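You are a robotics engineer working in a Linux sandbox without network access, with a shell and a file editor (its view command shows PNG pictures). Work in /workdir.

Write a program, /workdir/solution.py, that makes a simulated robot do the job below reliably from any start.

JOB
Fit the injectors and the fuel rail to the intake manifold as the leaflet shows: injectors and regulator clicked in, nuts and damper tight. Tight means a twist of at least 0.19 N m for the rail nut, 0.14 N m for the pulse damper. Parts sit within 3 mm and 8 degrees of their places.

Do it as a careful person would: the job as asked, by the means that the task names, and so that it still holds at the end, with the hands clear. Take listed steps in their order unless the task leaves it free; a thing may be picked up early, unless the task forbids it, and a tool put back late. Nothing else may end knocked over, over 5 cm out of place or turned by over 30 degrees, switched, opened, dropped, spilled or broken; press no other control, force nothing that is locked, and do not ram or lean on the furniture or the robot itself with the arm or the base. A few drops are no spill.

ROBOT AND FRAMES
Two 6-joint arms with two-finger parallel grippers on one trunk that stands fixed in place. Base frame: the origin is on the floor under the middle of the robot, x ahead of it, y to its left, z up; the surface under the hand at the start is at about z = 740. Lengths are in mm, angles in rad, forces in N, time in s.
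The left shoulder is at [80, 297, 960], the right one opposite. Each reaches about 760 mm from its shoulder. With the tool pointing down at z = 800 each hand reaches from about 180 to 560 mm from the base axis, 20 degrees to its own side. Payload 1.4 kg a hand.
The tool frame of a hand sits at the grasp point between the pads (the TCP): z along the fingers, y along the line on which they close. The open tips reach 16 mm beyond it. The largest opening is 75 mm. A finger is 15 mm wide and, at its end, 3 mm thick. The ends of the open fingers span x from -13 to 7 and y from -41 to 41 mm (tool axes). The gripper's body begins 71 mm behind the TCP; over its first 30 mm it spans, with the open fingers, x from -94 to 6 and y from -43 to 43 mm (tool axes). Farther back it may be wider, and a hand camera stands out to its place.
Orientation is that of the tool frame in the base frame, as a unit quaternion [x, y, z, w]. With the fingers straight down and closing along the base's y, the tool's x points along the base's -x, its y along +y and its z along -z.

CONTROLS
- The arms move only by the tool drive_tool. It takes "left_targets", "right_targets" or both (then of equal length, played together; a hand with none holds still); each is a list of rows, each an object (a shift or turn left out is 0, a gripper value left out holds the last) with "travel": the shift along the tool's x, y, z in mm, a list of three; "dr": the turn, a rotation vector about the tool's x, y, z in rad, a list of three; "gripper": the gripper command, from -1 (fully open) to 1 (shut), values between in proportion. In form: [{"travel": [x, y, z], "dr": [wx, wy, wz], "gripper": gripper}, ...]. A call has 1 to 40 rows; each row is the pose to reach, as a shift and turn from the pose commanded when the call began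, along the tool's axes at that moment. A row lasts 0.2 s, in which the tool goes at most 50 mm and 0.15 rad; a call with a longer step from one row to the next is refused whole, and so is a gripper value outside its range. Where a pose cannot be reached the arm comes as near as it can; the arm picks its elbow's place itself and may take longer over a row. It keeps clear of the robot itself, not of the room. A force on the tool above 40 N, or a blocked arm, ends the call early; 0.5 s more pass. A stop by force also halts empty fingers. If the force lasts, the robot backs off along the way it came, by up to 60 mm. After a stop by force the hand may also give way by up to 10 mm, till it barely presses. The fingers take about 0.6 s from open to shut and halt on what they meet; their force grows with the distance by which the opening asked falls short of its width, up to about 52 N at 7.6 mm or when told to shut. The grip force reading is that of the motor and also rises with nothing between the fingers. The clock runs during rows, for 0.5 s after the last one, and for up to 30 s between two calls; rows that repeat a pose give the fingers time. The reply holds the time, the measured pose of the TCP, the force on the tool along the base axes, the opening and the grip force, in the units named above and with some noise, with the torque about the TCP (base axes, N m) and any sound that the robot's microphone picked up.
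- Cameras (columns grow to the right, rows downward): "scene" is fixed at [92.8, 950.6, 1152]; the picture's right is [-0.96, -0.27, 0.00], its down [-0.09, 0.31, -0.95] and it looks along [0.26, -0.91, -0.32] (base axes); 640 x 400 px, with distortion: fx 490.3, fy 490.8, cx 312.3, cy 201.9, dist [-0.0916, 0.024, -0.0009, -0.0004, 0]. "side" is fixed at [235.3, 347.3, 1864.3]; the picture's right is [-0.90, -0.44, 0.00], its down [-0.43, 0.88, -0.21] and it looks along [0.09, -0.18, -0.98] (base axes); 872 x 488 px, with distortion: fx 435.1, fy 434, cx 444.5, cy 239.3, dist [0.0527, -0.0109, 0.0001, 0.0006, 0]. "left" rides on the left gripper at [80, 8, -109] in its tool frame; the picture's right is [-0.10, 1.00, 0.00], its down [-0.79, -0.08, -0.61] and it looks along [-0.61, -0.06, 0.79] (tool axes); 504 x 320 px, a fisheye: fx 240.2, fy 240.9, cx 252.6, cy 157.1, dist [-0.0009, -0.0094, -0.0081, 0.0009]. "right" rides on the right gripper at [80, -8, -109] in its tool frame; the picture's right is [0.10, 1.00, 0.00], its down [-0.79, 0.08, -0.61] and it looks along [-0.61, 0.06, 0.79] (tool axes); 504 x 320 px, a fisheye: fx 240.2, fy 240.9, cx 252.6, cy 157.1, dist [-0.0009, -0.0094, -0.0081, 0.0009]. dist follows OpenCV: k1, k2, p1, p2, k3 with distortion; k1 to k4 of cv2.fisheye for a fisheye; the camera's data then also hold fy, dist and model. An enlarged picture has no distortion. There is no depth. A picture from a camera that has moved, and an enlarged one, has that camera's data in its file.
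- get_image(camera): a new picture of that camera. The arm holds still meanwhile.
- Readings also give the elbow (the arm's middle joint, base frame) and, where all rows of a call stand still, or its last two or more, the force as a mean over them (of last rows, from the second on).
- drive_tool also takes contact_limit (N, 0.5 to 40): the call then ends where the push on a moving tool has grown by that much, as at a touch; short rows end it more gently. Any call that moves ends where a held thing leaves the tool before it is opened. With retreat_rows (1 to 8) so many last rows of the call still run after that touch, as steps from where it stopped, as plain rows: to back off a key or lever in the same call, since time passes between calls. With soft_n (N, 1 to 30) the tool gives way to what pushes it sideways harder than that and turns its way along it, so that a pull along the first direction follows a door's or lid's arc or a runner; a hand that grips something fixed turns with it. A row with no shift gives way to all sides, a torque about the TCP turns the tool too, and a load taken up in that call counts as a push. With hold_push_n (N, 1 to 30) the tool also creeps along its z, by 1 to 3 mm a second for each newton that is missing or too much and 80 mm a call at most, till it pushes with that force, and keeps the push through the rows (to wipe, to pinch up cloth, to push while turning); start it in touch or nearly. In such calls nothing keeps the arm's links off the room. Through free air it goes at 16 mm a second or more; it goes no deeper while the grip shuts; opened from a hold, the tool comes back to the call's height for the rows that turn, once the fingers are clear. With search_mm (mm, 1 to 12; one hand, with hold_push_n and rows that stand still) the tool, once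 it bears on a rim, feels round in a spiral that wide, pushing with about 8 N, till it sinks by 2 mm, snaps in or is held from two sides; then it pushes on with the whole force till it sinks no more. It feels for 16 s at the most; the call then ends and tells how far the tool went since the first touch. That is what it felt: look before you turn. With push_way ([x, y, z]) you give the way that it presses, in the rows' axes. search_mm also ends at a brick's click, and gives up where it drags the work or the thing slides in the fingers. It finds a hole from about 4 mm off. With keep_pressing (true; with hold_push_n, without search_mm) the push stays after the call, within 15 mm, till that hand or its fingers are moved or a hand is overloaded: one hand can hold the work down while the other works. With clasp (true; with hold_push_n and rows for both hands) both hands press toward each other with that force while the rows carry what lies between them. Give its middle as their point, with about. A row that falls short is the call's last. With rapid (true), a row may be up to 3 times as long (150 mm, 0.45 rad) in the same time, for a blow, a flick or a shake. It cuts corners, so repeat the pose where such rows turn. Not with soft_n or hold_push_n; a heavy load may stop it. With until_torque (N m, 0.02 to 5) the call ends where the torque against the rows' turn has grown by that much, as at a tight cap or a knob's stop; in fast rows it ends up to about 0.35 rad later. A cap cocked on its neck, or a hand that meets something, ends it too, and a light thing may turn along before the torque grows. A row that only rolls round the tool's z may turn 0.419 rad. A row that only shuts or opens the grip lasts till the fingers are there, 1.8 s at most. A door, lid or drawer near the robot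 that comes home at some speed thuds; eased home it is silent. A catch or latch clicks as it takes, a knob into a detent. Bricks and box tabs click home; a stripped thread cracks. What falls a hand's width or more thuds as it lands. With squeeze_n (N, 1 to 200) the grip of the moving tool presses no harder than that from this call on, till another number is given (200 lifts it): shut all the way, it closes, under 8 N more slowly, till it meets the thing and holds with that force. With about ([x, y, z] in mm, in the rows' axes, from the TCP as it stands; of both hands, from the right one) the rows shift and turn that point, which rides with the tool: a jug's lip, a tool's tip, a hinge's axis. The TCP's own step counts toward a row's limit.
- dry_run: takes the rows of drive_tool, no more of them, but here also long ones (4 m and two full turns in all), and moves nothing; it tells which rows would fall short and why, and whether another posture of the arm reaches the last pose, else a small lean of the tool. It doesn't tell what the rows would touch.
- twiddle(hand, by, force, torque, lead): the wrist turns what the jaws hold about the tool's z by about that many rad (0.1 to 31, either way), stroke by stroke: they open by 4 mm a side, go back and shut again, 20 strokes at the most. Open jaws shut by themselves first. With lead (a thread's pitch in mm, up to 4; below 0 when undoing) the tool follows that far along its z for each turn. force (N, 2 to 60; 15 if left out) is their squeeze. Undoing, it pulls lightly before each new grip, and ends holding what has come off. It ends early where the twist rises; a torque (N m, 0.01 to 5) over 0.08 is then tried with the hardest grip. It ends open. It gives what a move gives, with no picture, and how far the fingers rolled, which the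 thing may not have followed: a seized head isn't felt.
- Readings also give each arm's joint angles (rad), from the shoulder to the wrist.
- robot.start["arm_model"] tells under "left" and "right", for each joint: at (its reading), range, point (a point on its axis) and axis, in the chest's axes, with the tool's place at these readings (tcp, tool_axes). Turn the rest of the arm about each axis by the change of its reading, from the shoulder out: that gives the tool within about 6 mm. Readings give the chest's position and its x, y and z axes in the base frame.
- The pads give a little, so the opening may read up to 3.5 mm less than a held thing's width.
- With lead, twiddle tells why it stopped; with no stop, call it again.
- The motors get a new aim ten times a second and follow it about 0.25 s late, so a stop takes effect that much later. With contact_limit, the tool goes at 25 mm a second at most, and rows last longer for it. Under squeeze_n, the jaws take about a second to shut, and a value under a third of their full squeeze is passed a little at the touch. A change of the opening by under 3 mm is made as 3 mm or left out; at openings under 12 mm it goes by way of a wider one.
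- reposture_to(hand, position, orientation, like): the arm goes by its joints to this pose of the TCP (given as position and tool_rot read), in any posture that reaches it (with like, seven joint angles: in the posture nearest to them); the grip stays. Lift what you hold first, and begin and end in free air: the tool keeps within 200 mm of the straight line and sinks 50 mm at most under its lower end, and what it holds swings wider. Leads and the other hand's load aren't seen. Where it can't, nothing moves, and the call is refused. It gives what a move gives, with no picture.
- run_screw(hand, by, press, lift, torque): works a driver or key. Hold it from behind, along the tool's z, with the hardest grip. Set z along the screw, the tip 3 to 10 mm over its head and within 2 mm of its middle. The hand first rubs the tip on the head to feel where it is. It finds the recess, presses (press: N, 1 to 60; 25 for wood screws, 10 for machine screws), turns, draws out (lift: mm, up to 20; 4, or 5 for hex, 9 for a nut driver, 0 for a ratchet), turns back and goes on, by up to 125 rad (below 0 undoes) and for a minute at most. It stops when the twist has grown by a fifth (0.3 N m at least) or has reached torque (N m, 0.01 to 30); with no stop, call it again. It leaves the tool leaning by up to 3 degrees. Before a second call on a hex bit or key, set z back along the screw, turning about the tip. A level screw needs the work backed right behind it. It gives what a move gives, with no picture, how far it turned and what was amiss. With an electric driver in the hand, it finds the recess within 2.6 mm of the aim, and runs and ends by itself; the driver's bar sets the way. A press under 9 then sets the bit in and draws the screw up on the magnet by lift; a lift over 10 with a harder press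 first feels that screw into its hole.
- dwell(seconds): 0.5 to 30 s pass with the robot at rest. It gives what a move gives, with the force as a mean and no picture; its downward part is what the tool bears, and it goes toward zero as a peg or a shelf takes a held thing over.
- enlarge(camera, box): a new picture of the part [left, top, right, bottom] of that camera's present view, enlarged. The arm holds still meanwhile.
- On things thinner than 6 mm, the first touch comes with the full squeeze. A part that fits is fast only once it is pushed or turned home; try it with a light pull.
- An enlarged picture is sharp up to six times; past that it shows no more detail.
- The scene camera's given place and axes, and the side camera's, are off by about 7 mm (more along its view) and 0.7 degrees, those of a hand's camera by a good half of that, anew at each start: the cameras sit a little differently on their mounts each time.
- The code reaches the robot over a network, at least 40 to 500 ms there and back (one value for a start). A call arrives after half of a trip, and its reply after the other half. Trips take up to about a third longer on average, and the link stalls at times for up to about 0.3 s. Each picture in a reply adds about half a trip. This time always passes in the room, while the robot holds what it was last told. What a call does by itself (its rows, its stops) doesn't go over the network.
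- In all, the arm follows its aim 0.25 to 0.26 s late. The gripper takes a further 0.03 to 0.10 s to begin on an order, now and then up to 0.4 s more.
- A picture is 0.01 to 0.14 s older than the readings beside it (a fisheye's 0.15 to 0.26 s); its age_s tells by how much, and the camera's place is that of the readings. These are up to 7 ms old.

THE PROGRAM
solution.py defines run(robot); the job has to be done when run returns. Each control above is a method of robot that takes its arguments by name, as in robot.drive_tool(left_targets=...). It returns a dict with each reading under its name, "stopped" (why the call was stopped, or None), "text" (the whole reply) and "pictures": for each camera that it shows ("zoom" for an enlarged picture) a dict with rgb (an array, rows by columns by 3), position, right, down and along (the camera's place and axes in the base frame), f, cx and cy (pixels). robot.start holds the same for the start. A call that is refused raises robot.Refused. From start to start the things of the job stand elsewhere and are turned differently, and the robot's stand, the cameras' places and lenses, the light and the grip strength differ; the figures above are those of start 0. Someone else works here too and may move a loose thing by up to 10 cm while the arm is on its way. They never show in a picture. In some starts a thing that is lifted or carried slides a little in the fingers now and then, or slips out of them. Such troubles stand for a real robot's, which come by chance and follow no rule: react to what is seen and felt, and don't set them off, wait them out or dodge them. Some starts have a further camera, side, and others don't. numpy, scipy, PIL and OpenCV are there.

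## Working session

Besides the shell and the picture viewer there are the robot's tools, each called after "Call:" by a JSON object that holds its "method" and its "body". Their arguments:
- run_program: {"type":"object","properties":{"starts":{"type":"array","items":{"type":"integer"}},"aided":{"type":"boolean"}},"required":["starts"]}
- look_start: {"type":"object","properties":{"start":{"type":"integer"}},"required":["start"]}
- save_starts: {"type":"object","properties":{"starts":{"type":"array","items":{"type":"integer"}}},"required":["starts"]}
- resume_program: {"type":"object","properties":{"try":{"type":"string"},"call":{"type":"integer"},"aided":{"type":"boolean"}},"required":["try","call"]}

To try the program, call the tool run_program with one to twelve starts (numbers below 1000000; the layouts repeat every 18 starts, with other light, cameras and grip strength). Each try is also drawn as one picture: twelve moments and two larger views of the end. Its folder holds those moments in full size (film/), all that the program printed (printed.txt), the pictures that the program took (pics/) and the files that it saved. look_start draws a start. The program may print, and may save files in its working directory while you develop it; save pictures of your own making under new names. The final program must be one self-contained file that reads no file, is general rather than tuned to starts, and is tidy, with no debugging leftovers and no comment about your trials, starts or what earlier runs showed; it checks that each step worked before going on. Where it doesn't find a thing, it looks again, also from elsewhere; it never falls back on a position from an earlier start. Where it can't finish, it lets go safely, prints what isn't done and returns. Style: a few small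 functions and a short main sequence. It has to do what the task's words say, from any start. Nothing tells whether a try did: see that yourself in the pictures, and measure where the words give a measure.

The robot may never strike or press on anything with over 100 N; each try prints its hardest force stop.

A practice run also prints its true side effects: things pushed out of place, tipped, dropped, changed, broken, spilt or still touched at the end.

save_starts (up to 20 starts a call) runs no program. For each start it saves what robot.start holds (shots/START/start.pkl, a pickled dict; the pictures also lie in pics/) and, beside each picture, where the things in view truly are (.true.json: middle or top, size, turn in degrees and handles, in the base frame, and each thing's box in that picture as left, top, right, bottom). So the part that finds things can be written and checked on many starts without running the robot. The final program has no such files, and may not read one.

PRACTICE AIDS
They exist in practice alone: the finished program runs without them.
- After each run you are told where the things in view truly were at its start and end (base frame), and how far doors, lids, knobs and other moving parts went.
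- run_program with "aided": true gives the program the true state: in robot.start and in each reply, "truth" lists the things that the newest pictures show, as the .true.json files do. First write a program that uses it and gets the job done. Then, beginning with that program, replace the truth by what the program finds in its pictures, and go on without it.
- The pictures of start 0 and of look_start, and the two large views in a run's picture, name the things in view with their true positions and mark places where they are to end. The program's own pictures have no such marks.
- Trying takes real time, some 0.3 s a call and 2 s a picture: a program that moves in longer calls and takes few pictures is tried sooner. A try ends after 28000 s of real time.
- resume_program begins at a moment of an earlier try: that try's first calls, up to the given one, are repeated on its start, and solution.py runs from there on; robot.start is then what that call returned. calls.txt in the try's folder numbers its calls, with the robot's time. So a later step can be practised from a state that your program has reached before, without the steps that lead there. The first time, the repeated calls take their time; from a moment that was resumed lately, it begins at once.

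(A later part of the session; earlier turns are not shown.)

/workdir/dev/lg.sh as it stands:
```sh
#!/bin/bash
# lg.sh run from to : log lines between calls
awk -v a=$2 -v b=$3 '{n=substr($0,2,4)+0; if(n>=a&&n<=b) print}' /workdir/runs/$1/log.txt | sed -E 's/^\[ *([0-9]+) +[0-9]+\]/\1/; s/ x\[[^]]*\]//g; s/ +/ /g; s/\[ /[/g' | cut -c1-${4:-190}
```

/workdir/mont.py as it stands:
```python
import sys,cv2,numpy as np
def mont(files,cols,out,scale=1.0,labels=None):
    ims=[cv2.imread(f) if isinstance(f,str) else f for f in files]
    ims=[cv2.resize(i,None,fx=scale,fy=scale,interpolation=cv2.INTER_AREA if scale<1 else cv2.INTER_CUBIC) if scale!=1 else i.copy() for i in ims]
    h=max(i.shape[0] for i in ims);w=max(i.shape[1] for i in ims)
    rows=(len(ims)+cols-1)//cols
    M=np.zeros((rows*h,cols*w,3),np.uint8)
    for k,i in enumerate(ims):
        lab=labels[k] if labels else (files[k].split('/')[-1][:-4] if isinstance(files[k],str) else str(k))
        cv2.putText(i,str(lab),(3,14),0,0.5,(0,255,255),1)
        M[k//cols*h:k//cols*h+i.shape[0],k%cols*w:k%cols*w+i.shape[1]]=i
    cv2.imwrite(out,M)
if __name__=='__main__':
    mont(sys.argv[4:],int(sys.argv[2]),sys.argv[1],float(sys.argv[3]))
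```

```bash
cd /workdir; cat src/j_handle.py src/l_job.py
```

```text
# ---------------------------------------------------------------- taking and carrying

def pictures_of(arm, thing):
    arm.rest()
    if thing.kind is RAIL:
        return [arm.picture(), arm.picture(thing.middle, 150)]
    return [arm.picture(thing.middle, 2 * thing.shape.reach + 35)]


def look(arm, thing, doubt):
    """Measures a thing that the hand is about to grip, and which is in doubt by so many mm."""
    views, before, middle = pictures_of(arm, thing), thing.at, thing.middle
    slack = 0.05 if thing.arm or thing.kind in LEANING else 0.012
    quality, at = refine(views, thing, [doubt] * 3 + [slack, slack, 0.06], [2 * doubt, doubt, 1.2])
    for size, shift in itertools.product((1.5, 4), grid([-1, 1], [-1, 1], [0])):
        if quality < SEEN + 0.05 or size < 2 and quality < SEEN + 0.1:
            thing.put(shifted(before, shift * size * doubt))
            quality, at = max((quality, at), refine(views, thing, [doubt] * 3 + [0.08] * 3, [3 * doubt, doubt, 1.2]),
                              key=lambda found: found[0])
    seen = quality > SEEN - 0.1 + 0.007 * np.clip(norm(apply(at, thing.shape.middle) - middle) - 5, 0, 20)
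    thing.put(at if seen else before)
    if not seen:
        raise Lost(thing)


def grip(arm, thing, grasp, width):
    """Shuts the fingers on a thing, looking at it on the way in."""
    arm.jaws(width + SLACK)
    move(arm, thing.at @ grasp @ pose(-Z * BACK))
    for doubt, back in ((4, 14), (1.5, 0)):
        look(arm, thing, doubt)
        if room_for(arm, arm.angles(thing.at @ grasp)[None], arm.gap, obstacles(arm, thing, False)) < -7:
            raise Trouble(f"there is no room to grip the {thing.kind.name} so")
        arm.slide(thing.at @ grasp @ pose(-Z * back), 0.5, 0.8)
    arm.jaws(0, thing.kind.squeeze)
    if arm.gap > width + 3:
        arm.jaws(width + SLACK)
        arm.slide(arm.at @ pose(-Z * 3))
        arm.jaws(0, thing.kind.squeeze)
    if not -5 < arm.gap - width < 3:
        raise Trouble(f"the {thing.kind.name} does not change hands") if thing.arm else Lost(thing, "is not in the grip")


def take(arm, thing, grasp, width):
    thing.arm, thing.hold, arm.load, arm.width = arm, inverse(grasp), thing, width


def ease_off(arm):
    arm.push(1)
    arm.drive([arm.angles(shifted(arm.at, Z * 1.5))] * 2)


def let_go(arm, width, rest=None):
    """Opens the fingers and draws the hand back. What it held stays where it is, or comes to a known rest."""
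    if arm.load and arm.load.arm is arm:
        arm.load.rest, arm.load.arm = arm.load.at if rest is None else rest, None
    arm.load = None
    arm.jaws(width + SLACK)
    ways = np.array([arm.at @ pose(-Z * BACK), shifted(arm.at, Z * BACK)])
    back, up = room_for(arm, arm.angles(ways), arm.gap, obstacles(arm))
    arm.slide(ways[int(back < min(up - 3, -3))], 0.6)


def check_hold(arm):
    """Measures how the thing sits in the fingers. From this one side, its distance is hard to tell."""
    thing, views = arm.load, pictures_of(arm, arm.load)
    (axes, spread), before = play_of(thing), thing.hold
    found = [refine(views, thing, np.multiply(spread, [0.3, 0.3, 0.3, 1, 1, 1]), [5, 2.5, 1], thing.at @ axes)]
    if found[0][0] < SEEN and arm.gap > 3:
        for slip in np.random.default_rng(0).normal(0, spread, (14, 6)) * [2, 0, 2, 0, 4, 1]:
            thing.hold = before @ nudged(axes, slip) @ inverse(axes)
            quality, at = refine(views, thing, spread, [8, 4, 2, 1], thing.at @ axes)
            found.append((quality - 0.05, at))
    quality, at = max(found, key=lambda pair: pair[0])
    thing.hold = inverse(arm.at) @ at
    if arm.gap < 3 or quality < 0.25:
        thing.hold = before
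        raise Lost(thing)
    return quality


def lift(arm):
    arm.slide(shifted(arm.at, Z * (LIFT + arm.load.sunk)), 0.4)
    arm.load.sunk = 0.0


def draw_out(arm):
    """Moves the load a little aside if something overhangs it."""
    asides = shifted(arm.at, np.r_[[0 * Z], 8 * WAYS] + 2 * Z)
    paths = arm.angles(shifted(asides[:, None], np.outer([3, 8, 14, 20], Z))).reshape(-1, 6)
    room = room_for(arm, paths, arm.gap, obstacles(arm), arm.load).reshape(len(asides), -1).min(1)
    if room[0] < min(0, room.max() - 2) and not arm.load.sunk:
        arm.slide(asides[room.argmax()], 0.4)


def pick_up(arm, thing, grasp, width):
    park(arm.other)
    grip(arm, thing, grasp, width)
    take(arm, thing, grasp, width)
    draw_out(arm)
    lift(arm)
    check_hold(arm)


def hand_over(arm, place, grasp, width):
    thing = arm.load
    park(arm.other)
    move(arm, place @ inverse(thing.hold))
    check_hold(arm)
    grip(arm.other, thing, grasp, width)
    take(arm.other, thing, grasp, width)
    let_go(arm, arm.width)
    park(arm)
    check_hold(arm.other)


def feet(kind, at):
    """The lowest points on a thing's upright axes."""
    points = PORTS if kind is RAIL else np.zeros((1, 3))
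    return apply(at, points + Z * kind.shape.high[2] * (at[2, 2] < 0))


def marks_on(thing, at):
    """The points of a thing that are to be looked at closely, and how wide."""
    return apply(at, STUDS + Z * 20 if thing.kind is RAIL else [thing.shape.middle]), min(2 * thing.shape.reach + 50, 190)


def watch(arm, point, thing, tried):
    """Takes the other hand's camera to a side of a thing that has not been tried. Returns the arms that see the thing."""
    if not go_and_see(arm.other, point, 260, 0.55, [(arm.at @ arm.mount)[:3, 3], *tried[-2:]], thing):
        return [arm]
    tried.append((arm.other.at @ arm.other.mount)[:3, 3])
    return [arm, arm.other]


def check_seal(thing, views):
    """Makes sure that the seal under an injector is still in its port."""
    for seal in thing.arm.things if thing.kind is INJECTOR and len(views) > 1 else ():
        if seal.kind is SEAL and seal.fitted and norm(seal.middle - thing.at[:3, 3]) < 35:
            quality = refine(views, seal, [1, 1, 1, 0.1, 0.1, 0.01], [3, 1.5, 1], play=0.5)[0]
            if quality < 0.4 and tint(views, seal, seal.at) < 0.55:
                seal.fitted = False
                raise Lost(seal, "has left its port")


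def sight_load(eyes, marks, size, tried):
    """Measures the first arm's load and the manifold together. Returns the arms that have seen them."""
    arm, thing = eyes[0], eyes[0].load
    for _ in range(3):
        views = [view for one in eyes for view in pictures(one, marks, size)]
        if measure(views, thing) < 0.38:
            check_hold(arm)
            eyes = watch(arm, marks.mean(0), thing, tried)
        elif thing.kind.sides > 4 and abs(twist := twist_of(views, thing)) > 0.05:
            thing.hold = thing.hold @ upright(0 * Z, twist)
        else:
            check_seal(thing, [view for view in views if view.model != "fisheye"])
            return eyes
    raise Lost(thing)


def line_up(arm, seat, entry, within, host, aside=0 * Z, tried=None):
    """Brings the held thing to just over where it enters its seat on a host. Returns the seat as it has been measured."""
    thing, kind, spot, tried = arm.load, arm.load.kind, apply(inverse(host.at), seat[:3, 3]), [] if tried is None else tried
    (marks, size), height = marks_on(thing, shifted(seat, Z * entry)), 18 if kind is RAIL else 10
    park(arm.other)
    move(arm, shifted(seat, Z * (entry + height + 16)) @ inverse(thing.hold))
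    arm.slide(shifted(seat, Z * (entry + height)) @ inverse(thing.hold), 0.5)
    eyes = watch(arm, np.mean([*feet(kind, seat) + Z * entry, *marks], 0), thing, tried)
    for count in range(12):
        expected = feet(kind, thing.at)
        eyes = sight_load(eyes, marks, size, tried)
        seat = pose(apply(host.at, spot), seat[:3, :3])
        off = feet(kind, thing.at) - feet(kind, seat) - aside
        true = norm(difference(seat, thing.at)[3:]) < 0.05 + 0.005 * count and np.ptp(off[:, 2]) < 3
        if height < 8 and norm(off[:, :2], axis=1).max() < within + 0.1 * count and true:
            park(arm.other)
            return seat
        height = np.clip(1.5 + norm(feet(kind, thing.at) - expected, axis=1).max(), 2.5, height)
        arm.slide(shifted(seat, Z * (entry + height) + aside) @ inverse(thing.hold), 0.5, 0.5)
    raise Trouble(f"the {kind.name} does not come to rest over its place")


def set_down(arm, place):
    line_up(arm, place, 0, 2, arm.things[0])
    arm.push(4, 2)
    ease_off(arm)
    let_go(arm, arm.width)


def shove(arm, thing):
    """Shifts a thing that cannot be gripped where it lies, with the shut fingers or with what they hold."""
    cost, tool, shift = best_shove(arm, thing)
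    if cost == NEVER or thing.at[2, 2] > 0.9 and ground(arm.things, thing.middle) > TABLE + 10:
        raise Lost(thing, "is out of reach")
    planned = thing.middle
    park(arm.other)
    arm.jaws(0)
    move(arm, shifted(tool, Z * LIFT))
    with contextlib.suppress(Lost):
        look(arm, thing, 4)
    arm.slide(shifted(tool, thing.middle - planned), 0.5, 1)
    arm.slide(shifted(arm.at, shift), 0.15)
    arm.mishaps.append(tool)
    thing.rest = shifted(thing.rest, 0.7 * shift)
    arm.slide(shifted(arm.at, Z * (LIFT + 20)), 0.5)
    raise Lost(thing, "has been shifted")


def take_easiest(bench, plan, things):
    """Picks up one of the things, first those that lie by the seats. One injector serves to rake in another."""
    ways = {thing: plan.pick(thing) for thing in things}
    easy = [thing for thing in things if ways[thing][0] < NEVER]
    for hard in [thing for thing in things if thing not in easy][:1]:
        arm = bench.nearest_arms(hard.middle)[0]
        if not easy:
            shove(arm, hard)
        if hard.kind is INJECTOR and len(rakes := raking_poses(arm, hard)):
            arm, _ = fetch(bench, easy, rakes, 0)
            return shove(arm, hard) if plan.pick(hard)[0] == NEVER else arm
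    thing = min(easy, key=lambda one: ways[one][0] + 3 * min(norm(plan.seats[:, :3, 3] - one.middle, axis=1).min(), 100))
    pick_up(ways[thing][1], thing, *ways[thing][2:])
    return thing.arm


def fetch(bench, things, seats, entry, sweep=0.0):
    """Gets one of the things into a hand that can fit it to one of the seats. Returns that arm and that seat."""
    plan = Plan(bench, things[0], seats, entry + 20, sweep)
    for _ in range(7):
        arm = next((thing.arm for thing in things if thing.arm), None) or take_easiest(bench, plan, things)
        plan.thing, things, grasp = arm.load, [arm.load], inverse(arm.load.hold)
        costs = plan.finishing(arm, grasp[None], arm.width)[:, 0]
        onward, place, taking = plan.passing(arm, grasp, arm.width) if costs.min() > PASSING else (NEVER, None, None)
        if costs.min() < onward:
            return arm, plan.seats[costs.argmin()]
        if onward == NEVER:
            break
        if taking is None:
            set_down(arm, place)
        else:
            hand_over(arm, place, plan.tools[taking], plan.widths[taking])
    raise Lost(things[0], "cannot be brought to its place as it lies")


# ---------------------------------------------------------------- the job

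class Step:
    """A step of the leaflet: a kind of part and its seats on the manifold or the rail.

    The part enters its seat at a height over it, must be within some mm there and goes in to a depth, under a push.
    Then it may have to be pressed till it clicks, or be screwed down a length of thread to a torque.
    """

    def __init__(self, kind, host, seats, entry, within, depth=2.5, push=0.0, clicks=False, thread=0.0, torque=0.0):
        self.kind, self.host, self.seats, self.entry, self.within, self.depth = kind, host, seats, entry, within, depth
        self.push, self.clicks, self.thread, self.torque = push, clicks, thread, torque
        self.lead = 0.8 * within * (kind is not RAIL)

    def open_seats(self, bench):
        host = bench.all(self.host)[0].at
        seats = pose(apply(host, self.seats[:, :3, 3]), self.seats[:, :3, :3])
        taken = [thing.at[:2, 3] for thing in bench.all(self.kind) if thing.fitted]
        return seats[[all(norm(seat[:2, 3] - place) > 10 for place in taken) for seat in seats]]


STEPS = [Step(SEAL, MANIFOLD, pose(PORTS + Z * PORT_FLOOR), 4.5, 0.6, push=4),
         Step(INJECTOR, MANIFOLD, pose(PORTS + Z * 36), 19.5, 1.0, push=6, clicks=True),
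         Step(SPACER, MANIFOLD, pose(STUDS + Z * BOSS_TOP), 51, 0.8, push=4),
         Step(RAIL, MANIFOLD, pose([Z * RAIL_SEAT]), 17.5, 0.8, 10.5),
         Step(NUT, MANIFOLD, pose(STUDS + Z * 137.8), 10.2, 0.6, 8.4, thread=7.4, torque=0.19),
         Step(REGULATOR, RAIL, upright([SOCKET + Z * 36.2], -np.pi / 2), 8.8, 0.7, push=9, clicks=True),
         Step(DAMPER, RAIL, pose([NIPPLE + Z * 37.8]), 9.2, 0.6, 7.4, thread=4.2, torque=0.14)]


def enter(arm, step, seat, host):
    """Lowers the held part into its seat, or starts it on its thread. Returns the seat as it has been measured.

    A soft wrist gives way under a push and lets the part slide from under it, so the part starts on the wrist's side.
    """
    thing, tried = arm.load, []
    wrist = apply(seat @ inverse(thing.hold), -TCP - 35 * Z) - seat[:3, 3]
    inward = wrist * [1, 1, 0] / max(norm(wrist[:2]), 0.4 * wrist[2])
    for along, across in ((1, 0), (2, 0), (1, 1), (1, -1), (0, 0)):
        aside = step.lead * (along * inward + across * np.cross(Z, unit(inward)))
        seat = line_up(arm, seat, step.entry, step.within, host, aside, tried)
        if lower(arm, step, seat) and (not step.thread or start_thread(arm)):
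            return seat
        arm.push(1)
        arm.jaws(0, thing.kind.squeeze)
        arm.slide(shifted(arm.at, Z * (step.entry + 10 - rise(thing, seat))), 0.4)
    raise Trouble(f"the {step.kind.name} does not go into its seat")


def lower(arm, step, seat):
    """Pushes the held part down, and harder only once it is in; tells whether it has gone all the way.

    The rail goes on in a soft grip, as a firm one would lever the injectors out of their clicks.
    """
    thing, force = arm.load, 3 if step.kind is RAIL else 4
    if step.kind is RAIL:
        arm.jaws(0, 5)
    arm.push(force, (rise(thing, seat) - step.depth + 3) / force + 1)
    for _ in range(3 if step.push else 0):
        before = rise(thing, seat)
        if before > step.depth and slide_of(thing, seat) > 2.5:
            break
        arm.press(feet(thing.kind, thing.at).mean(0), step.push)
        arm.push(3, max(rise(thing, seat), 3) / 3)
        if not step.depth < rise(thing, seat) < before - 1.5:
            break
    return rise(thing, seat) < step.depth and slide_of(thing, seat) < 9


def start_thread(arm):
    """Turns the held part by a sixth under a light push; tells whether it then holds against a light pull."""
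    thing = arm.load
    swing(arm, thing, inverse(upright(thing.at[:3, 3], yaw_of(thing.at))) @ arm.at, SIXTH, 0.1,
          hold_push_n=4, push_way=(-arm.at[2, :3]).tolist())
    height = thing.at[2, 3]
    arm.push(-3, 3)
    return thing.at[2, 3] - height < 9


def click_in(arm):
    for force in (23, 30, 33):
        if not arm.clicked():
            arm.press(arm.load.at[:3, 3], force)
    if not arm.clicked():
        raise Trouble(f"the {arm.load.kind.name} does not click in")


def rise(thing, seat):
    return (feet(thing.kind, thing.at) - feet(thing.kind, seat))[:, 2].mean()


def slide_of(thing, seat):
    return norm((feet(thing.kind, thing.at) - feet(thing.kind, seat)).mean(0)[:2])


def is_seated(arm, thing):
    """Looks with both hands' cameras whether a part that the arm has let go sits in its seat."""
    thing.rest, tried = thing.seat, []
    marks, size = marks_on(thing, thing.seat)
    for attempt in range(3):
        slack = (0.1 + 0.1 * attempt) * min(1, 30 / thing.shape.reach)
        eyes = watch(arm.other if attempt == 1 else arm, marks.mean(0), thing, tried)
        views = [view for one in eyes for view in pictures(one, marks, size)]
        if measure(views, thing, [2, 2, 3, slack, slack, slack / 2], 0.6) > 0.38:
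            off = feet(thing.kind, thing.at) - feet(thing.kind, thing.seat)
            return (np.abs(off) < [4, 4, 2.6]).all() and angle(thing.at[:3, 2], thing.seat[:3, 2]) < 0.1
    raise Lost(thing)


def press_flat(arm, thing, over):
    """From a pose over it, presses with both fingertips on a ring that sits askew, a little toward its high side."""
    park(arm.other)
    move(arm, over)
    up = thing.at[:3, 2] * np.sign(thing.at[2, 2])
    point = thing.middle + up * thing.shape.middle[2] - 3 * unit(up * [1, 1, 0])
    tips = apply(arm.at, [[-5, 0, 15.5], [7, 0, 15.5]])
    lowest = tips[0] + (tips[1] - tips[0]) * np.clip(0.5 + (tips[0, 2] - tips[1, 2]) / 3, 0, 1)
    arm.jaws(13)
    arm.slide(shifted(arm.at, point + 4 * Z - lowest), 0.5, 0.8)
    arm.push(3, 2)
    arm.press(point, 9)
    arm.push(1)
    arm.slide(arm.at @ pose(-Z * BACK), 0.6)
    arm.jaws(40)


def insert(bench, step):
    """Fetches a part, puts it into its seat or onto its thread, and lets go. Returns the arm and the part."""
    loose = [thing for thing in bench.all(step.kind) if not thing.fitted]
    seats = shifted(step.open_seats(bench), Z * step.thread)
    arm, seat = fetch(bench, loose, seats, step.entry - step.thread, SIXTH * bool(step.thread))
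    thing = arm.load
    note_pops(bench)
    thing.seat = enter(arm, step, shifted(seat, -Z * step.thread), bench.all(step.host)[0])
    thing.sunk, thing.caught = step.entry, bool(step.thread)
    if step.clicks:
        click_in(arm)
    ease_off(arm)
    let_go(arm, arm.width, upright(thing.seat[:3, 3] + Z * step.thread, yaw_of(thing.at)) if step.thread else None)
    return arm, thing


def fit_part(bench, step):
    """Fits one part and checks that it sits."""
    begun = [(None, thing) for thing in bench.all(step.kind) if thing.caught and not thing.fitted]
    arm, thing = begun[0] if begun else insert(bench, step)
    if step.thread:
        arm = screw_down(bench, thing, step.torque)
    over = arm.at
    for _ in range(3):
        thing.fitted = is_seated(arm, thing) or step.clicks
        if thing.fitted or step.kind is not SEAL or slide_of(thing, thing.seat) > 5:
            break
        press_flat(arm, thing, over)
    if not thing.fitted:
        raise Trouble(f"the {step.kind.name} does not sit in its place")
    if step.kind is INJECTOR:
        thing.rest = upright(thing.seat[:3, 3], yaw_of(thing.at))


def note_pops(bench):
    """A pop tells that the part nearest to the hand has come out of its click: it has to be fitted again."""
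    covered = any(rail.fitted for rail in bench.all(RAIL))
    for arm in bench.arms:
        clicked = [thing for thing in bench.all(REGULATOR if covered else INJECTOR) if thing.sunk]
        for (sound, place), (following, _) in itertools.pairwise(arm.sounds + [(None, None)]):
            if sound == "pop" and following != "snap" and clicked:
                nearest = min(clicked, key=lambda thing: norm(thing.middle - place))
                nearest.fitted &= bool(norm(nearest.middle - place) > 120)
        arm.sounds.clear()
```

```bash
cd /workdir; dev/lg.sh 061_start74 527 700 200 | grep -v FORCE | head -120
```

```text
527 hold right 0.47 [-0.2 -0.8 1.7 -0.4 0.3 -0.9] gap 15.7
530 hold right 0.49 [0. 0.1 0.3 0.3 -0.2 -0.5] gap 15.7
530 grip left injector h74 t0.60 [-201. -66.6 315. ] z[-0.12 0.91 0.4 ]
534 look left injector 0.62 moved [2.8 -0.3 1.8] [-197.5 -66.7 316.8] z[-0.13 0.91 0.4 ]
539 look left injector 0.63 moved [0.5 -0.3 -0. ] [-196.9 -67. 316.8] z[-0.14 0.91 0.4 ]
542 gripped l F [-0.4 0.4 0.4] gap 9.8 [-206.7 0.2 346.4]
548 hold left 0.58 [-2.7 -0.5 -0.8 -0.1 1.8 0.7] gap 9.8
557 measure 0.56 0.4s l[-1.1 -1.9 0.7] r[0.4 1.1 -0.3] hold[-0.5 -0.5 0.5 -0.2 -0.2 -0.5] [-0.3 130.6 67.6] z[-0.01 0.01 1. ]
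565 measure 0.56 0.5s l[0.1 0.6 0.2] r[0.1 0.3 -0.1] hold[-0.1 0.1 -0.2 0.2 0.3 -0.2] [-0.3 132.9 60.1] z[0.01 -0. 1. ]
575 measure 0.55 0.5s l[-0.1 1.7 -0.5] r[0.3 0.4 0.1] hold[0.4 0.1 -0.2 -0.1 -0. 0.3] [0.4 134.4 58.7] z[-0.01 -0.01 1. ]
586 measure 0.56 0.5s l[-0.1 -1.2 0.1] r[0.2 0.3 0.1] hold[-0.5 -0.3 -0.1 -0.2 0.3 0.2] [-1.5 130.7 57.7] z[0.01 0. 1. ]
596 measure 0.56 0.5s l[0. 0.3 -0.2] r[0. -0.2 -0.2] hold[0.3 0. 0.1 0.1 -0.3 0.2] [-0.3 132.4 58.3] z[-0.01 -0. 1. ]
598 push4 l F [0. 0.2 7.3] gap 9.8 load [1.9 133.8 35. ] z[-0.02 -0.01 1. ]
599 press6 l F [-3.4 0.9 3.5] gap 9.8 load [2.1 133.9 35.3] z[-0.02 -0.01 1. ]
600 push3 l F [-4. 0.6 3. ] gap 9.8 load [2.2 134. 35.2] z[-0.02 -0.01 1. ]
601 !! drive_tool None {} ['heard: snap']
601 press23 l F [-4.7 2. 2.5] gap 9.8 load [0.8 133.4 33.9] z[-0.01 -0.01 1. ]
612 measure 0.60 2.3s l[0.4 0.6 0.3] r[-0.1 -0.2 -0.6] [-0.2 131.9 36.3] z[0. 0. 1.]
612 seated True true [566.0, 182.0, 816.0] -87.0 0
612 FITTED injector 895s cpu 37s mem 238M
612 LOOK_FOR injector [721.68 451.36 750.55]
620 inspect injector [722. 451. 752.] 0.21 [213.2 402.6 0.1] z[-0.92 0.37 0.1 ]
624 inspect injector [767. 464. 751.] 0.55 [225.8 382.2 11.2] z[-0.7 0.71 -0. ]
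624 grip left injector h27 t2.40 [48.5 434.1 11.1] z[0.97 -0.25 -0.01]
628 look left injector 0.15 moved [-2.1 1.2 0.7] [46.5 435.4 11.7] z[0.97 -0.25 0. ]
632 look left injector 0.27 moved [-6.2 2.5 1.3] [40.2 437. 13.6] z[0.97 -0.23 -0.03]
636 gripped l F [3.2 2.1 -0.5] gap 15.4 [66.3 430.7 12.6]
639 hold left 0.45 [-1.5 0.9 5.8 -2.2 4.1 1. ] gap 15.4
642 hold left 0.44 [-0.4 0.1 7. -0.6 -0.3 1.9] gap 15.4
642 grip right injector h56 t2.10 [-181.9 -83.4 337.5] z[0.91 -0.38 -0.16]
646 look right injector 0.62 moved [0.9 2.3 0.1] [-181.9 -83.3 336.6] z[0.94 -0.3 -0.13]
649 look right injector 0.59 moved [0.8 0.4 -1. ] [-181.1 -82.7 335.6] z[0.94 -0.31 -0.13]
652 gripped r F [0.7 -0.5 -0.4] gap 18.5 [-128.4 -101.3 327.1]
657 hold right 0.55 [2.1 -0.3 -1.8 -0.2 -2.4 6.2] gap 18.5
660 hold right 0.40 [0.7 0.3 -0.9 0.2 -0.3 0.3] gap 18.5
660 grip left injector h74 t1.20 [-215.2 -56.7 305.2] z[0.2 0.74 0.64]
664 look left injector 0.61 moved [0.6 -2.9 0. ] [-215.2 -59.1 304.8] z[0.22 0.73 0.65]
671 look left injector 0.63 moved [0. 0.2 0.1] [-215.2 -58.9 305. ] z[0.22 0.72 0.65]
676 gripped l F [-0.5 0.6 0.1] gap 9.8 [-198.8 -4.1 352.1]
682 hold left 0.62 [0.3 -0.5 0. -1.6 -0.5 3.2] gap 9.8
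682 SHOVE [771.98 457.19 750.33] 50.811553761218015 [-155.21 64.29 0. ] with load
686 look left injector 0.09 moved [-1.3 1.1 0.7] [224.8 383.8 12. ] z[-0.71 0.7 -0. ]
691 shoved l F [0.4 -0.4 0.8] gap 9.8 load [83.9 450.3 64.1] z[-0.31 -0.84 0.45]
691 TROUBLE the injector has been shifted <shove <shove <take_easiest <fetch <insert <fit_part <fit_next <persist
695 recovered None
698 hold left 0.57 [-0.3 0.6 -0. 0.7 0.3 1.2] gap 9.8
698 grip right injector h27 t2.40 [-102.1 -31.2 240.3] z[0.15 0.99 -0.07]
```

```bash
cd /workdir; dev/lg.sh 061_start74 1174 1440 220 | head -150
```

```text
1174 recovered None
1174 LOOK_FOR injector [527.72 236.97 762.05]
1188 inspect injector [528. 237. 752.] 0.48 [-8.8 176.1 23.8] z[-0.97 0.03 -0.24]
1196 inspect injector [523. 232. 751.] 0.45 [-9.1 173.8 22. ] z[-0.97 0.05 -0.23]
1205 inspect injector [501. 238. 780.] 0.47 [-9. 175.7 23.8] z[-0.97 0.03 -0.24]
1216 inspect injector [525. 232. 751.] 0.50 [-8.2 175.7 25.7] z[-0.96 0.04 -0.26]
1216 grip left injector h27 t1.50 [-8.2 175.7 25.7] z[-0.96 0.04 -0.26]
1220 look left injector 0.09 moved [-0.2 -0.1 -1.1] [-8.1 175.8 23.7] z[-0.97 0.03 -0.24]
1227 look left injector 0.19 moved [-0.6 -1.4 0.7] [-8.7 174.3 24.2] z[-0.97 0.03 -0.23]
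1233 gripped l F [-3.9 2.7 8.2] gap 15.7 [-35.4 174.7 18. ]
1236 hold left 0.48 [1.1 -2.1 0.4 -0.7 -0.1 -3.3] gap 15.7
1239 hold left 0.50 [0.1 -0.2 -0.3 0.3 0.3 -0.4] gap 15.7
1239 grip right injector h74 t0.60 [-118.5 -27.2 223. ] z[-0.53 -0.68 0.5 ]
1243 look right injector 0.15 moved [4.1 -1.6 1.6] [-115.3 -27.2 225.1] z[-0.5 -0.71 0.5 ]
1250 look right injector 0.36 moved [-1. -0.2 0.5] [-116.2 -27.4 225.8] z[-0.5 -0.71 0.5 ]
1255 gripped r F [-0.6 0.3 0.7] gap 10.1 [-153. -80.4 262.1]
1260 hold right 0.47 [-1.2 -0.6 -0.9 -0.4 0.4 2.2] gap 9.8
1269 measure 0.47 5.1s r[-2. -0.2 -1.5] l[-0.2 0.8 0.1] hold[-1.4 -0.8 2. 0.9 -2. -7.2] [-3.9 -45.1 66. ] z[-0.03 -0.02 1. ]
1269 TWIST -0.6377481291267597
1275 measure 0.58 1.2s r[0. -0.2 -0.1] l[0.2 -0. -0. ] hold[0.1 0.1 0. 0.1 0.1 -0.2] [-3.7 -45.2 65.9] z[-0.03 -0.02 1. ]
1279 !! drive_tool stopped in row 1 (right hand): the force on the tool passed its limit at 40 N (the readings are from after the stop); the commanded pose is now the measured one {} ['stops so far: 1, the hardest at 40 
1279 TROUBLE the right arm was stopped on its way <follow <follow_ <settle <slide <line_up <enter <insert <fit_part <fit_next <persist
1286 recovered None
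1289 hold right 0.55 [5.1 10.4 0.7 7.9 -3.6 -7.6] gap 9.8
1289 grip left injector h27 t2.10 [-243.8 -46.4 295.4] z[0.26 -0.74 0.63]
1293 look left injector 0.61 moved [-3.3 -1.8 0.9] [-246.5 -48.2 296.1] z[0.24 -0.74 0.63]
1297 look left injector 0.61 moved [0.1 0.7 0.7] [-246.4 -46.5 297.5] z[0.24 -0.76 0.61]
1303 gripped l F [-0.1 -0.7 -0.5] gap 15.7 [-239.8 -66.5 312.7]
1308 hold left 0.60 [0.8 -0.4 -0.1 -0.4 -1. -1.1] gap 15.7
1311 hold left 0.62 [0.4 -0.1 0.3 -0.3 -1.3 0.2] gap 15.7
1311 grip right injector h74 t0.60 [-202.6 0.8 265.4] z[0.27 -0.85 0.45]
1315 look right injector 0.68 moved [2.5 0.6 0.7] [-199.9 1.8 266.6] z[0.26 -0.86 0.44]
1320 look right injector 0.65 moved [0.5 -0.2 0.3] [-199.2 1.6 266.9] z[0.26 -0.86 0.44]
1323 gripped r F [2.6 0.5 0.6] gap 9.8 [-179.8 -62.2 299. ]
1329 hold right 0.60 [-1.4 -0.9 -0.7 -0.7 1. 0.5] gap 9.8
1338 measure 0.58 1.1s r[-0.7 -1. -1. ] l[-1.2 -0.1 0.7] hold[-0.7 -0.2 0.3 0.1 0.3 1.4] [-1.7 -45.1 65. ] z[0.01 0. 1. ]
1338 TROUBLE the seal has left its port <check_seal <sight_load <line_up <enter <insert <fit_part <fit_next <persist
1345 recovered None
1345 PUT_AWAY right
1348 push3 r F [-2. 0.7 4.5] gap 9.8 load [-158. -465. -5.9] z[-0.01 0.95 0.31]
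1352 LOOK_FOR seal [579.97 7.85 789.1 ]
1360 inspect seal [580. 8. 789.] 0.06 [-3.9 -37.2 47.6] z[0.54 -0.84 0. ]
1363 inspect seal [473. 27. 746.] 0.62 [-104.6 -20.1 10. ] z[-0.67 -0.74 0. ]
1364 grip right seal h0 t1.34 [-104.6 -20.1 11. ] z[-0.67 -0.74 0. ]
1368 look right seal 0.10 moved [0. 0. 0.] [-104.6 -20.1 11. ] z[-0.67 -0.74 0. ]
1368 TROUBLE the seal is not where it was <look <grip <pick_up <take_easiest <fetch <insert <fit_part <fit_next <persist
1373 recovered None
1373 LOOK_FOR seal [471.2 27.3 751. ]
1380 inspect seal [471. 27. 752.] 0.58 [-104.7 -21.4 8.8] z[-0.68 -0.73 -0. ]
1380 grip left seal h3 t1.49 [-104.7 -21.4 11. ] z[-0.68 -0.73 -0. ]
1384 look left seal 0.69 moved [1.2 2.3 -1.2] [-103.6 -19.2 9.8] z[-0.68 -0.73 0.01]
1391 look left seal 0.63 moved [0.2 0.3 -0.4] [-103.4 -18.9 9.4] z[-0.68 -0.73 0.02]
1397 gripped l F [-4.3 2.4 3.8] gap 19.9 [-108. -20.6 12.1]
1400 hold left 0.58 [1.3 0.1 -1. -0.6 2.6 0.4] gap 19.9
1400 TROUBLE the seal cannot be brought to its place as it lies <fetch <insert <fit_part <fit_next <persist
1404 PUT_AWAY left
1407 push3 l F [-0.2 0.3 5.4] gap 19.9 load [-88.3 -150.1 18.4] z[-0. 0.62 -0.78]
1411 recovered None
1411 LOOK_FOR seal [492.02 -94.33 753.86]
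1419 inspect seal [492. -94. 752.] 0.70 [-87.2 -133.9 -1.7] z[0. 0.01 1. ]
1420 grip left seal h13 t0.60 [-87.2 -133.9 0.1] z[0. 0.01 1. ]
1424 look left seal 0.60 moved [0.3 -0.7 -0.7] [-86.9 -134.6 -0.6] z[0. 0. 1.]
1431 look left seal 0.37 moved [0. 0. 0.] [-86.9 -134.6 -0.6] z[0. 0. 1.]
1431 GAVE UP the seal is not where it was
1431 LEFT ['seal', 'injector', 'spacer', 'rail', 'nut', 'regulator', 'damper']
```

```bash
cd /workdir; sed -n '1262,1288p' runs/061_start74/calls.txt | cut -c1-260; grep -n '^\[127[5-9]\|^\[128[0-6]' runs/061_start74/log.txt | cut -c1-700; cat dev/lib.py; ls runs/061_start74/st runs/061_start74/kv | tr '\n' ' '
```

```text
1262 2092.6 s drive_tool
1263 2097.2 s drive_tool
1264 2098.4 s dwell
1265 2098.6 s get_image
1266 2098.9 s enlarge
1267 2100.2 s dwell
1268 2100.4 s get_image
1269 2100.7 s enlarge
1270 2108.8 s dwell
1271 2109.0 s get_image
1272 2109.3 s enlarge
1273 2110.6 s dwell
1274 2110.8 s get_image
1275 2111.1 s enlarge
1276 2117.8 s drive_tool
1277 2118.9 s drive_tool
1278 2120.0 s drive_tool
1279 2121.6 s drive_tool
1280 2122.8 s dwell
1281 2123.8 s drive_tool
1282 2125.1 s drive_tool
1283 2126.3 s dwell
1284 2127.6 s drive_tool
1285 2131.9 s drive_tool
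1286 2136.1 s drive_tool
1287 2140.5 s drive_tool
1288 2141.7 s dwell
181:[1275  1083]   measure 0.58 1.2s r[ 0.  -0.2 -0.1] l[ 0.2 -0.  -0. ] hold[ 0.1  0.1  0.   0.1  0.1 -0.2] [ -3.7 -45.2  65.9] z[-0.03 -0.02  1.  ] x[ 0.73 -0.69  0.01]
182:[1279  1090]    !! drive_tool stopped in row 1 (right hand): the force on the tool passed its limit at 40 N (the readings are from after the stop); the commanded pose is now the measured one {} ['stops so far: 1, the hardest at 40 N', 'stopped in row 1 (right hand): the force on the tool passed its limit at 40 N (the readings are from after the stop); the commanded pose is now the measured one']
183:[1279  1090] TROUBLE the right arm was stopped on its way  <follow <follow_ <settle <slide <line_up <enter <insert <fit_part <fit_next <persist
184:[1286  1097] recovered None
import glob,pickle,sys,os,json
sys.path.insert(0,'/workdir')
from mont import mont
for f in sorted(glob.glob('/workdir/src/*.py')): exec(compile(open(f).read(),f,'exec'))
np.set_printoptions(suppress=True,precision=2,linewidth=170)
def draw(view,items,im=None,k=1,col=(0,255,255),step=1.0,screens=()):
    if im is None: im=cv2.resize(view.rgb[...,::-1],None,fx=k,fy=k,interpolation=cv2.INTER_CUBIC) if k!=1 else view.rgb[...,::-1].copy()
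    for shape,T in items:
        o=Outline(view,shape,inverse(view.at)@T,[(s,inverse(view.at)@t) for s,t in screens],step)
        for p in (o.origin+.5)*k-.5:
            x,y=int(round(p[0])),int(round(p[1]))
            if 0<=y<im.shape[0] and 0<=x<im.shape[1]: im[y,x]=col
    return im
def tri(obs):
    A=np.zeros((3,3));b=np.zeros(3)
    for v,p in obs:
        r=v.rays([p])[0];M=np.eye(3)-np.outer(r,r);A+=M;b+=M@v.at[:3,3]
    x=np.linalg.solve(A,b)
    return x,[round(float(norm(v.project(x)-p)),1) for v,p in obs]
class Bag: pass
def load_rec(path):
    rec,man,TR=pickle.load(open(path,'rb'));out=[]
    for r in rec:
        v=View.__new__(View);v.__dict__.update(r['d']);v.rgb=cv2.imdecode(r['rgb'],1)
        v.smooth=cv2.GaussianBlur(np.log(v.rgb.astype(np.float32)+12),(0,0),.8)
        v.tag=r['tag'];v.hand=[(fingers(round(r['gap'])),inverse(r['mount']))];v.arm=Bag();v.arm.side=r['side'];v.arm.things=[];v.arm.mount=r['mount'];v.arm.other=Bag();v.arm.other.at=r['other'];v.arm.other.gap=75
        out.append(v)
    return out,man,TR
def state(path):
    import glob as g
    src=open('/workdir/dev/tail_common.py').read().replace('open("log.txt", "a")','open("/tmp/log.txt","a")')
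    if 'restore' not in globals(): exec(src,globals())
    return restore(None,open(sorted(g.glob(path))[-1],'rb').read())
def pic(path,arm):
    d=json.load(open(path.replace('.png','.json')));d['rgb']=cv2.imread(path)[...,::-1]
    view=View(d);arm.set_read(view.given@inverse(arm.given_mount))
    view.at,view.arm=arm.at@arm.mount,arm;view.hand=[(fingers(round(arm.gap)),inverse(arm.mount))]
    return view
def kv(run,n):
    b=state(f'{run}/kv/{n:04d}_m.pkl');i,vs=pickle.load(open(f'{run}/kv/{n:04d}_v.pkl','rb'));out=[]
    for r in vs:
        v=View.__new__(View);v.__dict__.update(r['d']);v.rgb=cv2.imdecode(r['rgb'],1)
        v.smooth=cv2.GaussianBlur(np.log(v.rgb.astype(np.float32)+12),(0,0),.8)
        v.arm=b.arms[r['side']=='right'];v.hand=[(fingers(round(v.arm.gap)),inverse(v.arm.mount))];out.append(v)
    return b,(b.things[i] if i else None),out
def kvs(run): return sorted(int(os.path.basename(f)[:4]) for f in glob.glob(run+'/kv/*_v.pkl'))
DEG=np.array([1,1,1,57.3,57.3,57.3])
def picmap(run):
    calls=[int(l.split()[0]) for l in open(run+'/calls.txt') if l.split()[-1] in('get_image','enlarge')]
    fs=sorted((f for f in glob.glob(run+'/pics/*.png') if not os.path.basename(f).startswith('000_')),key=lambda f:int(os.path.basename(f).split('_')[0]))
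    if len(calls)!=len(fs): print('picmap mismatch',len(calls),len(fs))
    return dict(zip(calls,fs))
runs/061_start74/kv: 0557_m.pkl 0557_v.pkl 0565_m.pkl 0565_v.pkl 0575_m.pkl 0575_v.pkl 0586_m.pkl 0586_v.pkl 0596_m.pkl 0596_v.pkl 0612_m.pkl 0612_v.pkl 0753_m.pkl 0753_v.pkl 0764_m.pkl 0764_v.pkl 0775_m.pkl 0775_v.pkl 0791_m.pkl 0791_v.pkl 0881_m.pkl 0881_v.pkl 0888_m.pkl 0888_v.pkl 0904_m.pkl 0904_v.pkl 1269_m.pkl 1269_v.pkl 1275_m.pkl 1275_v.pkl 1338_m.pkl 1338_v.pkl  runs/061_start74/st: 0499_trouble.pkl 0597_lined.pkl 0612_injector.pkl 0691_trouble.pkl 0776_lined.pkl 0791_injector.pkl 0814_trouble.pkl 0848_trouble.pkl 0889_lined.pkl 0904_injector.pkl 0916_trouble.pkl 1134_trouble.pkl 1169_trouble.pkl 1279_trouble.pkl 1338_trouble.pkl 1368_trouble.pkl 1400_trouble.pkl 1431_end.pkl 
```

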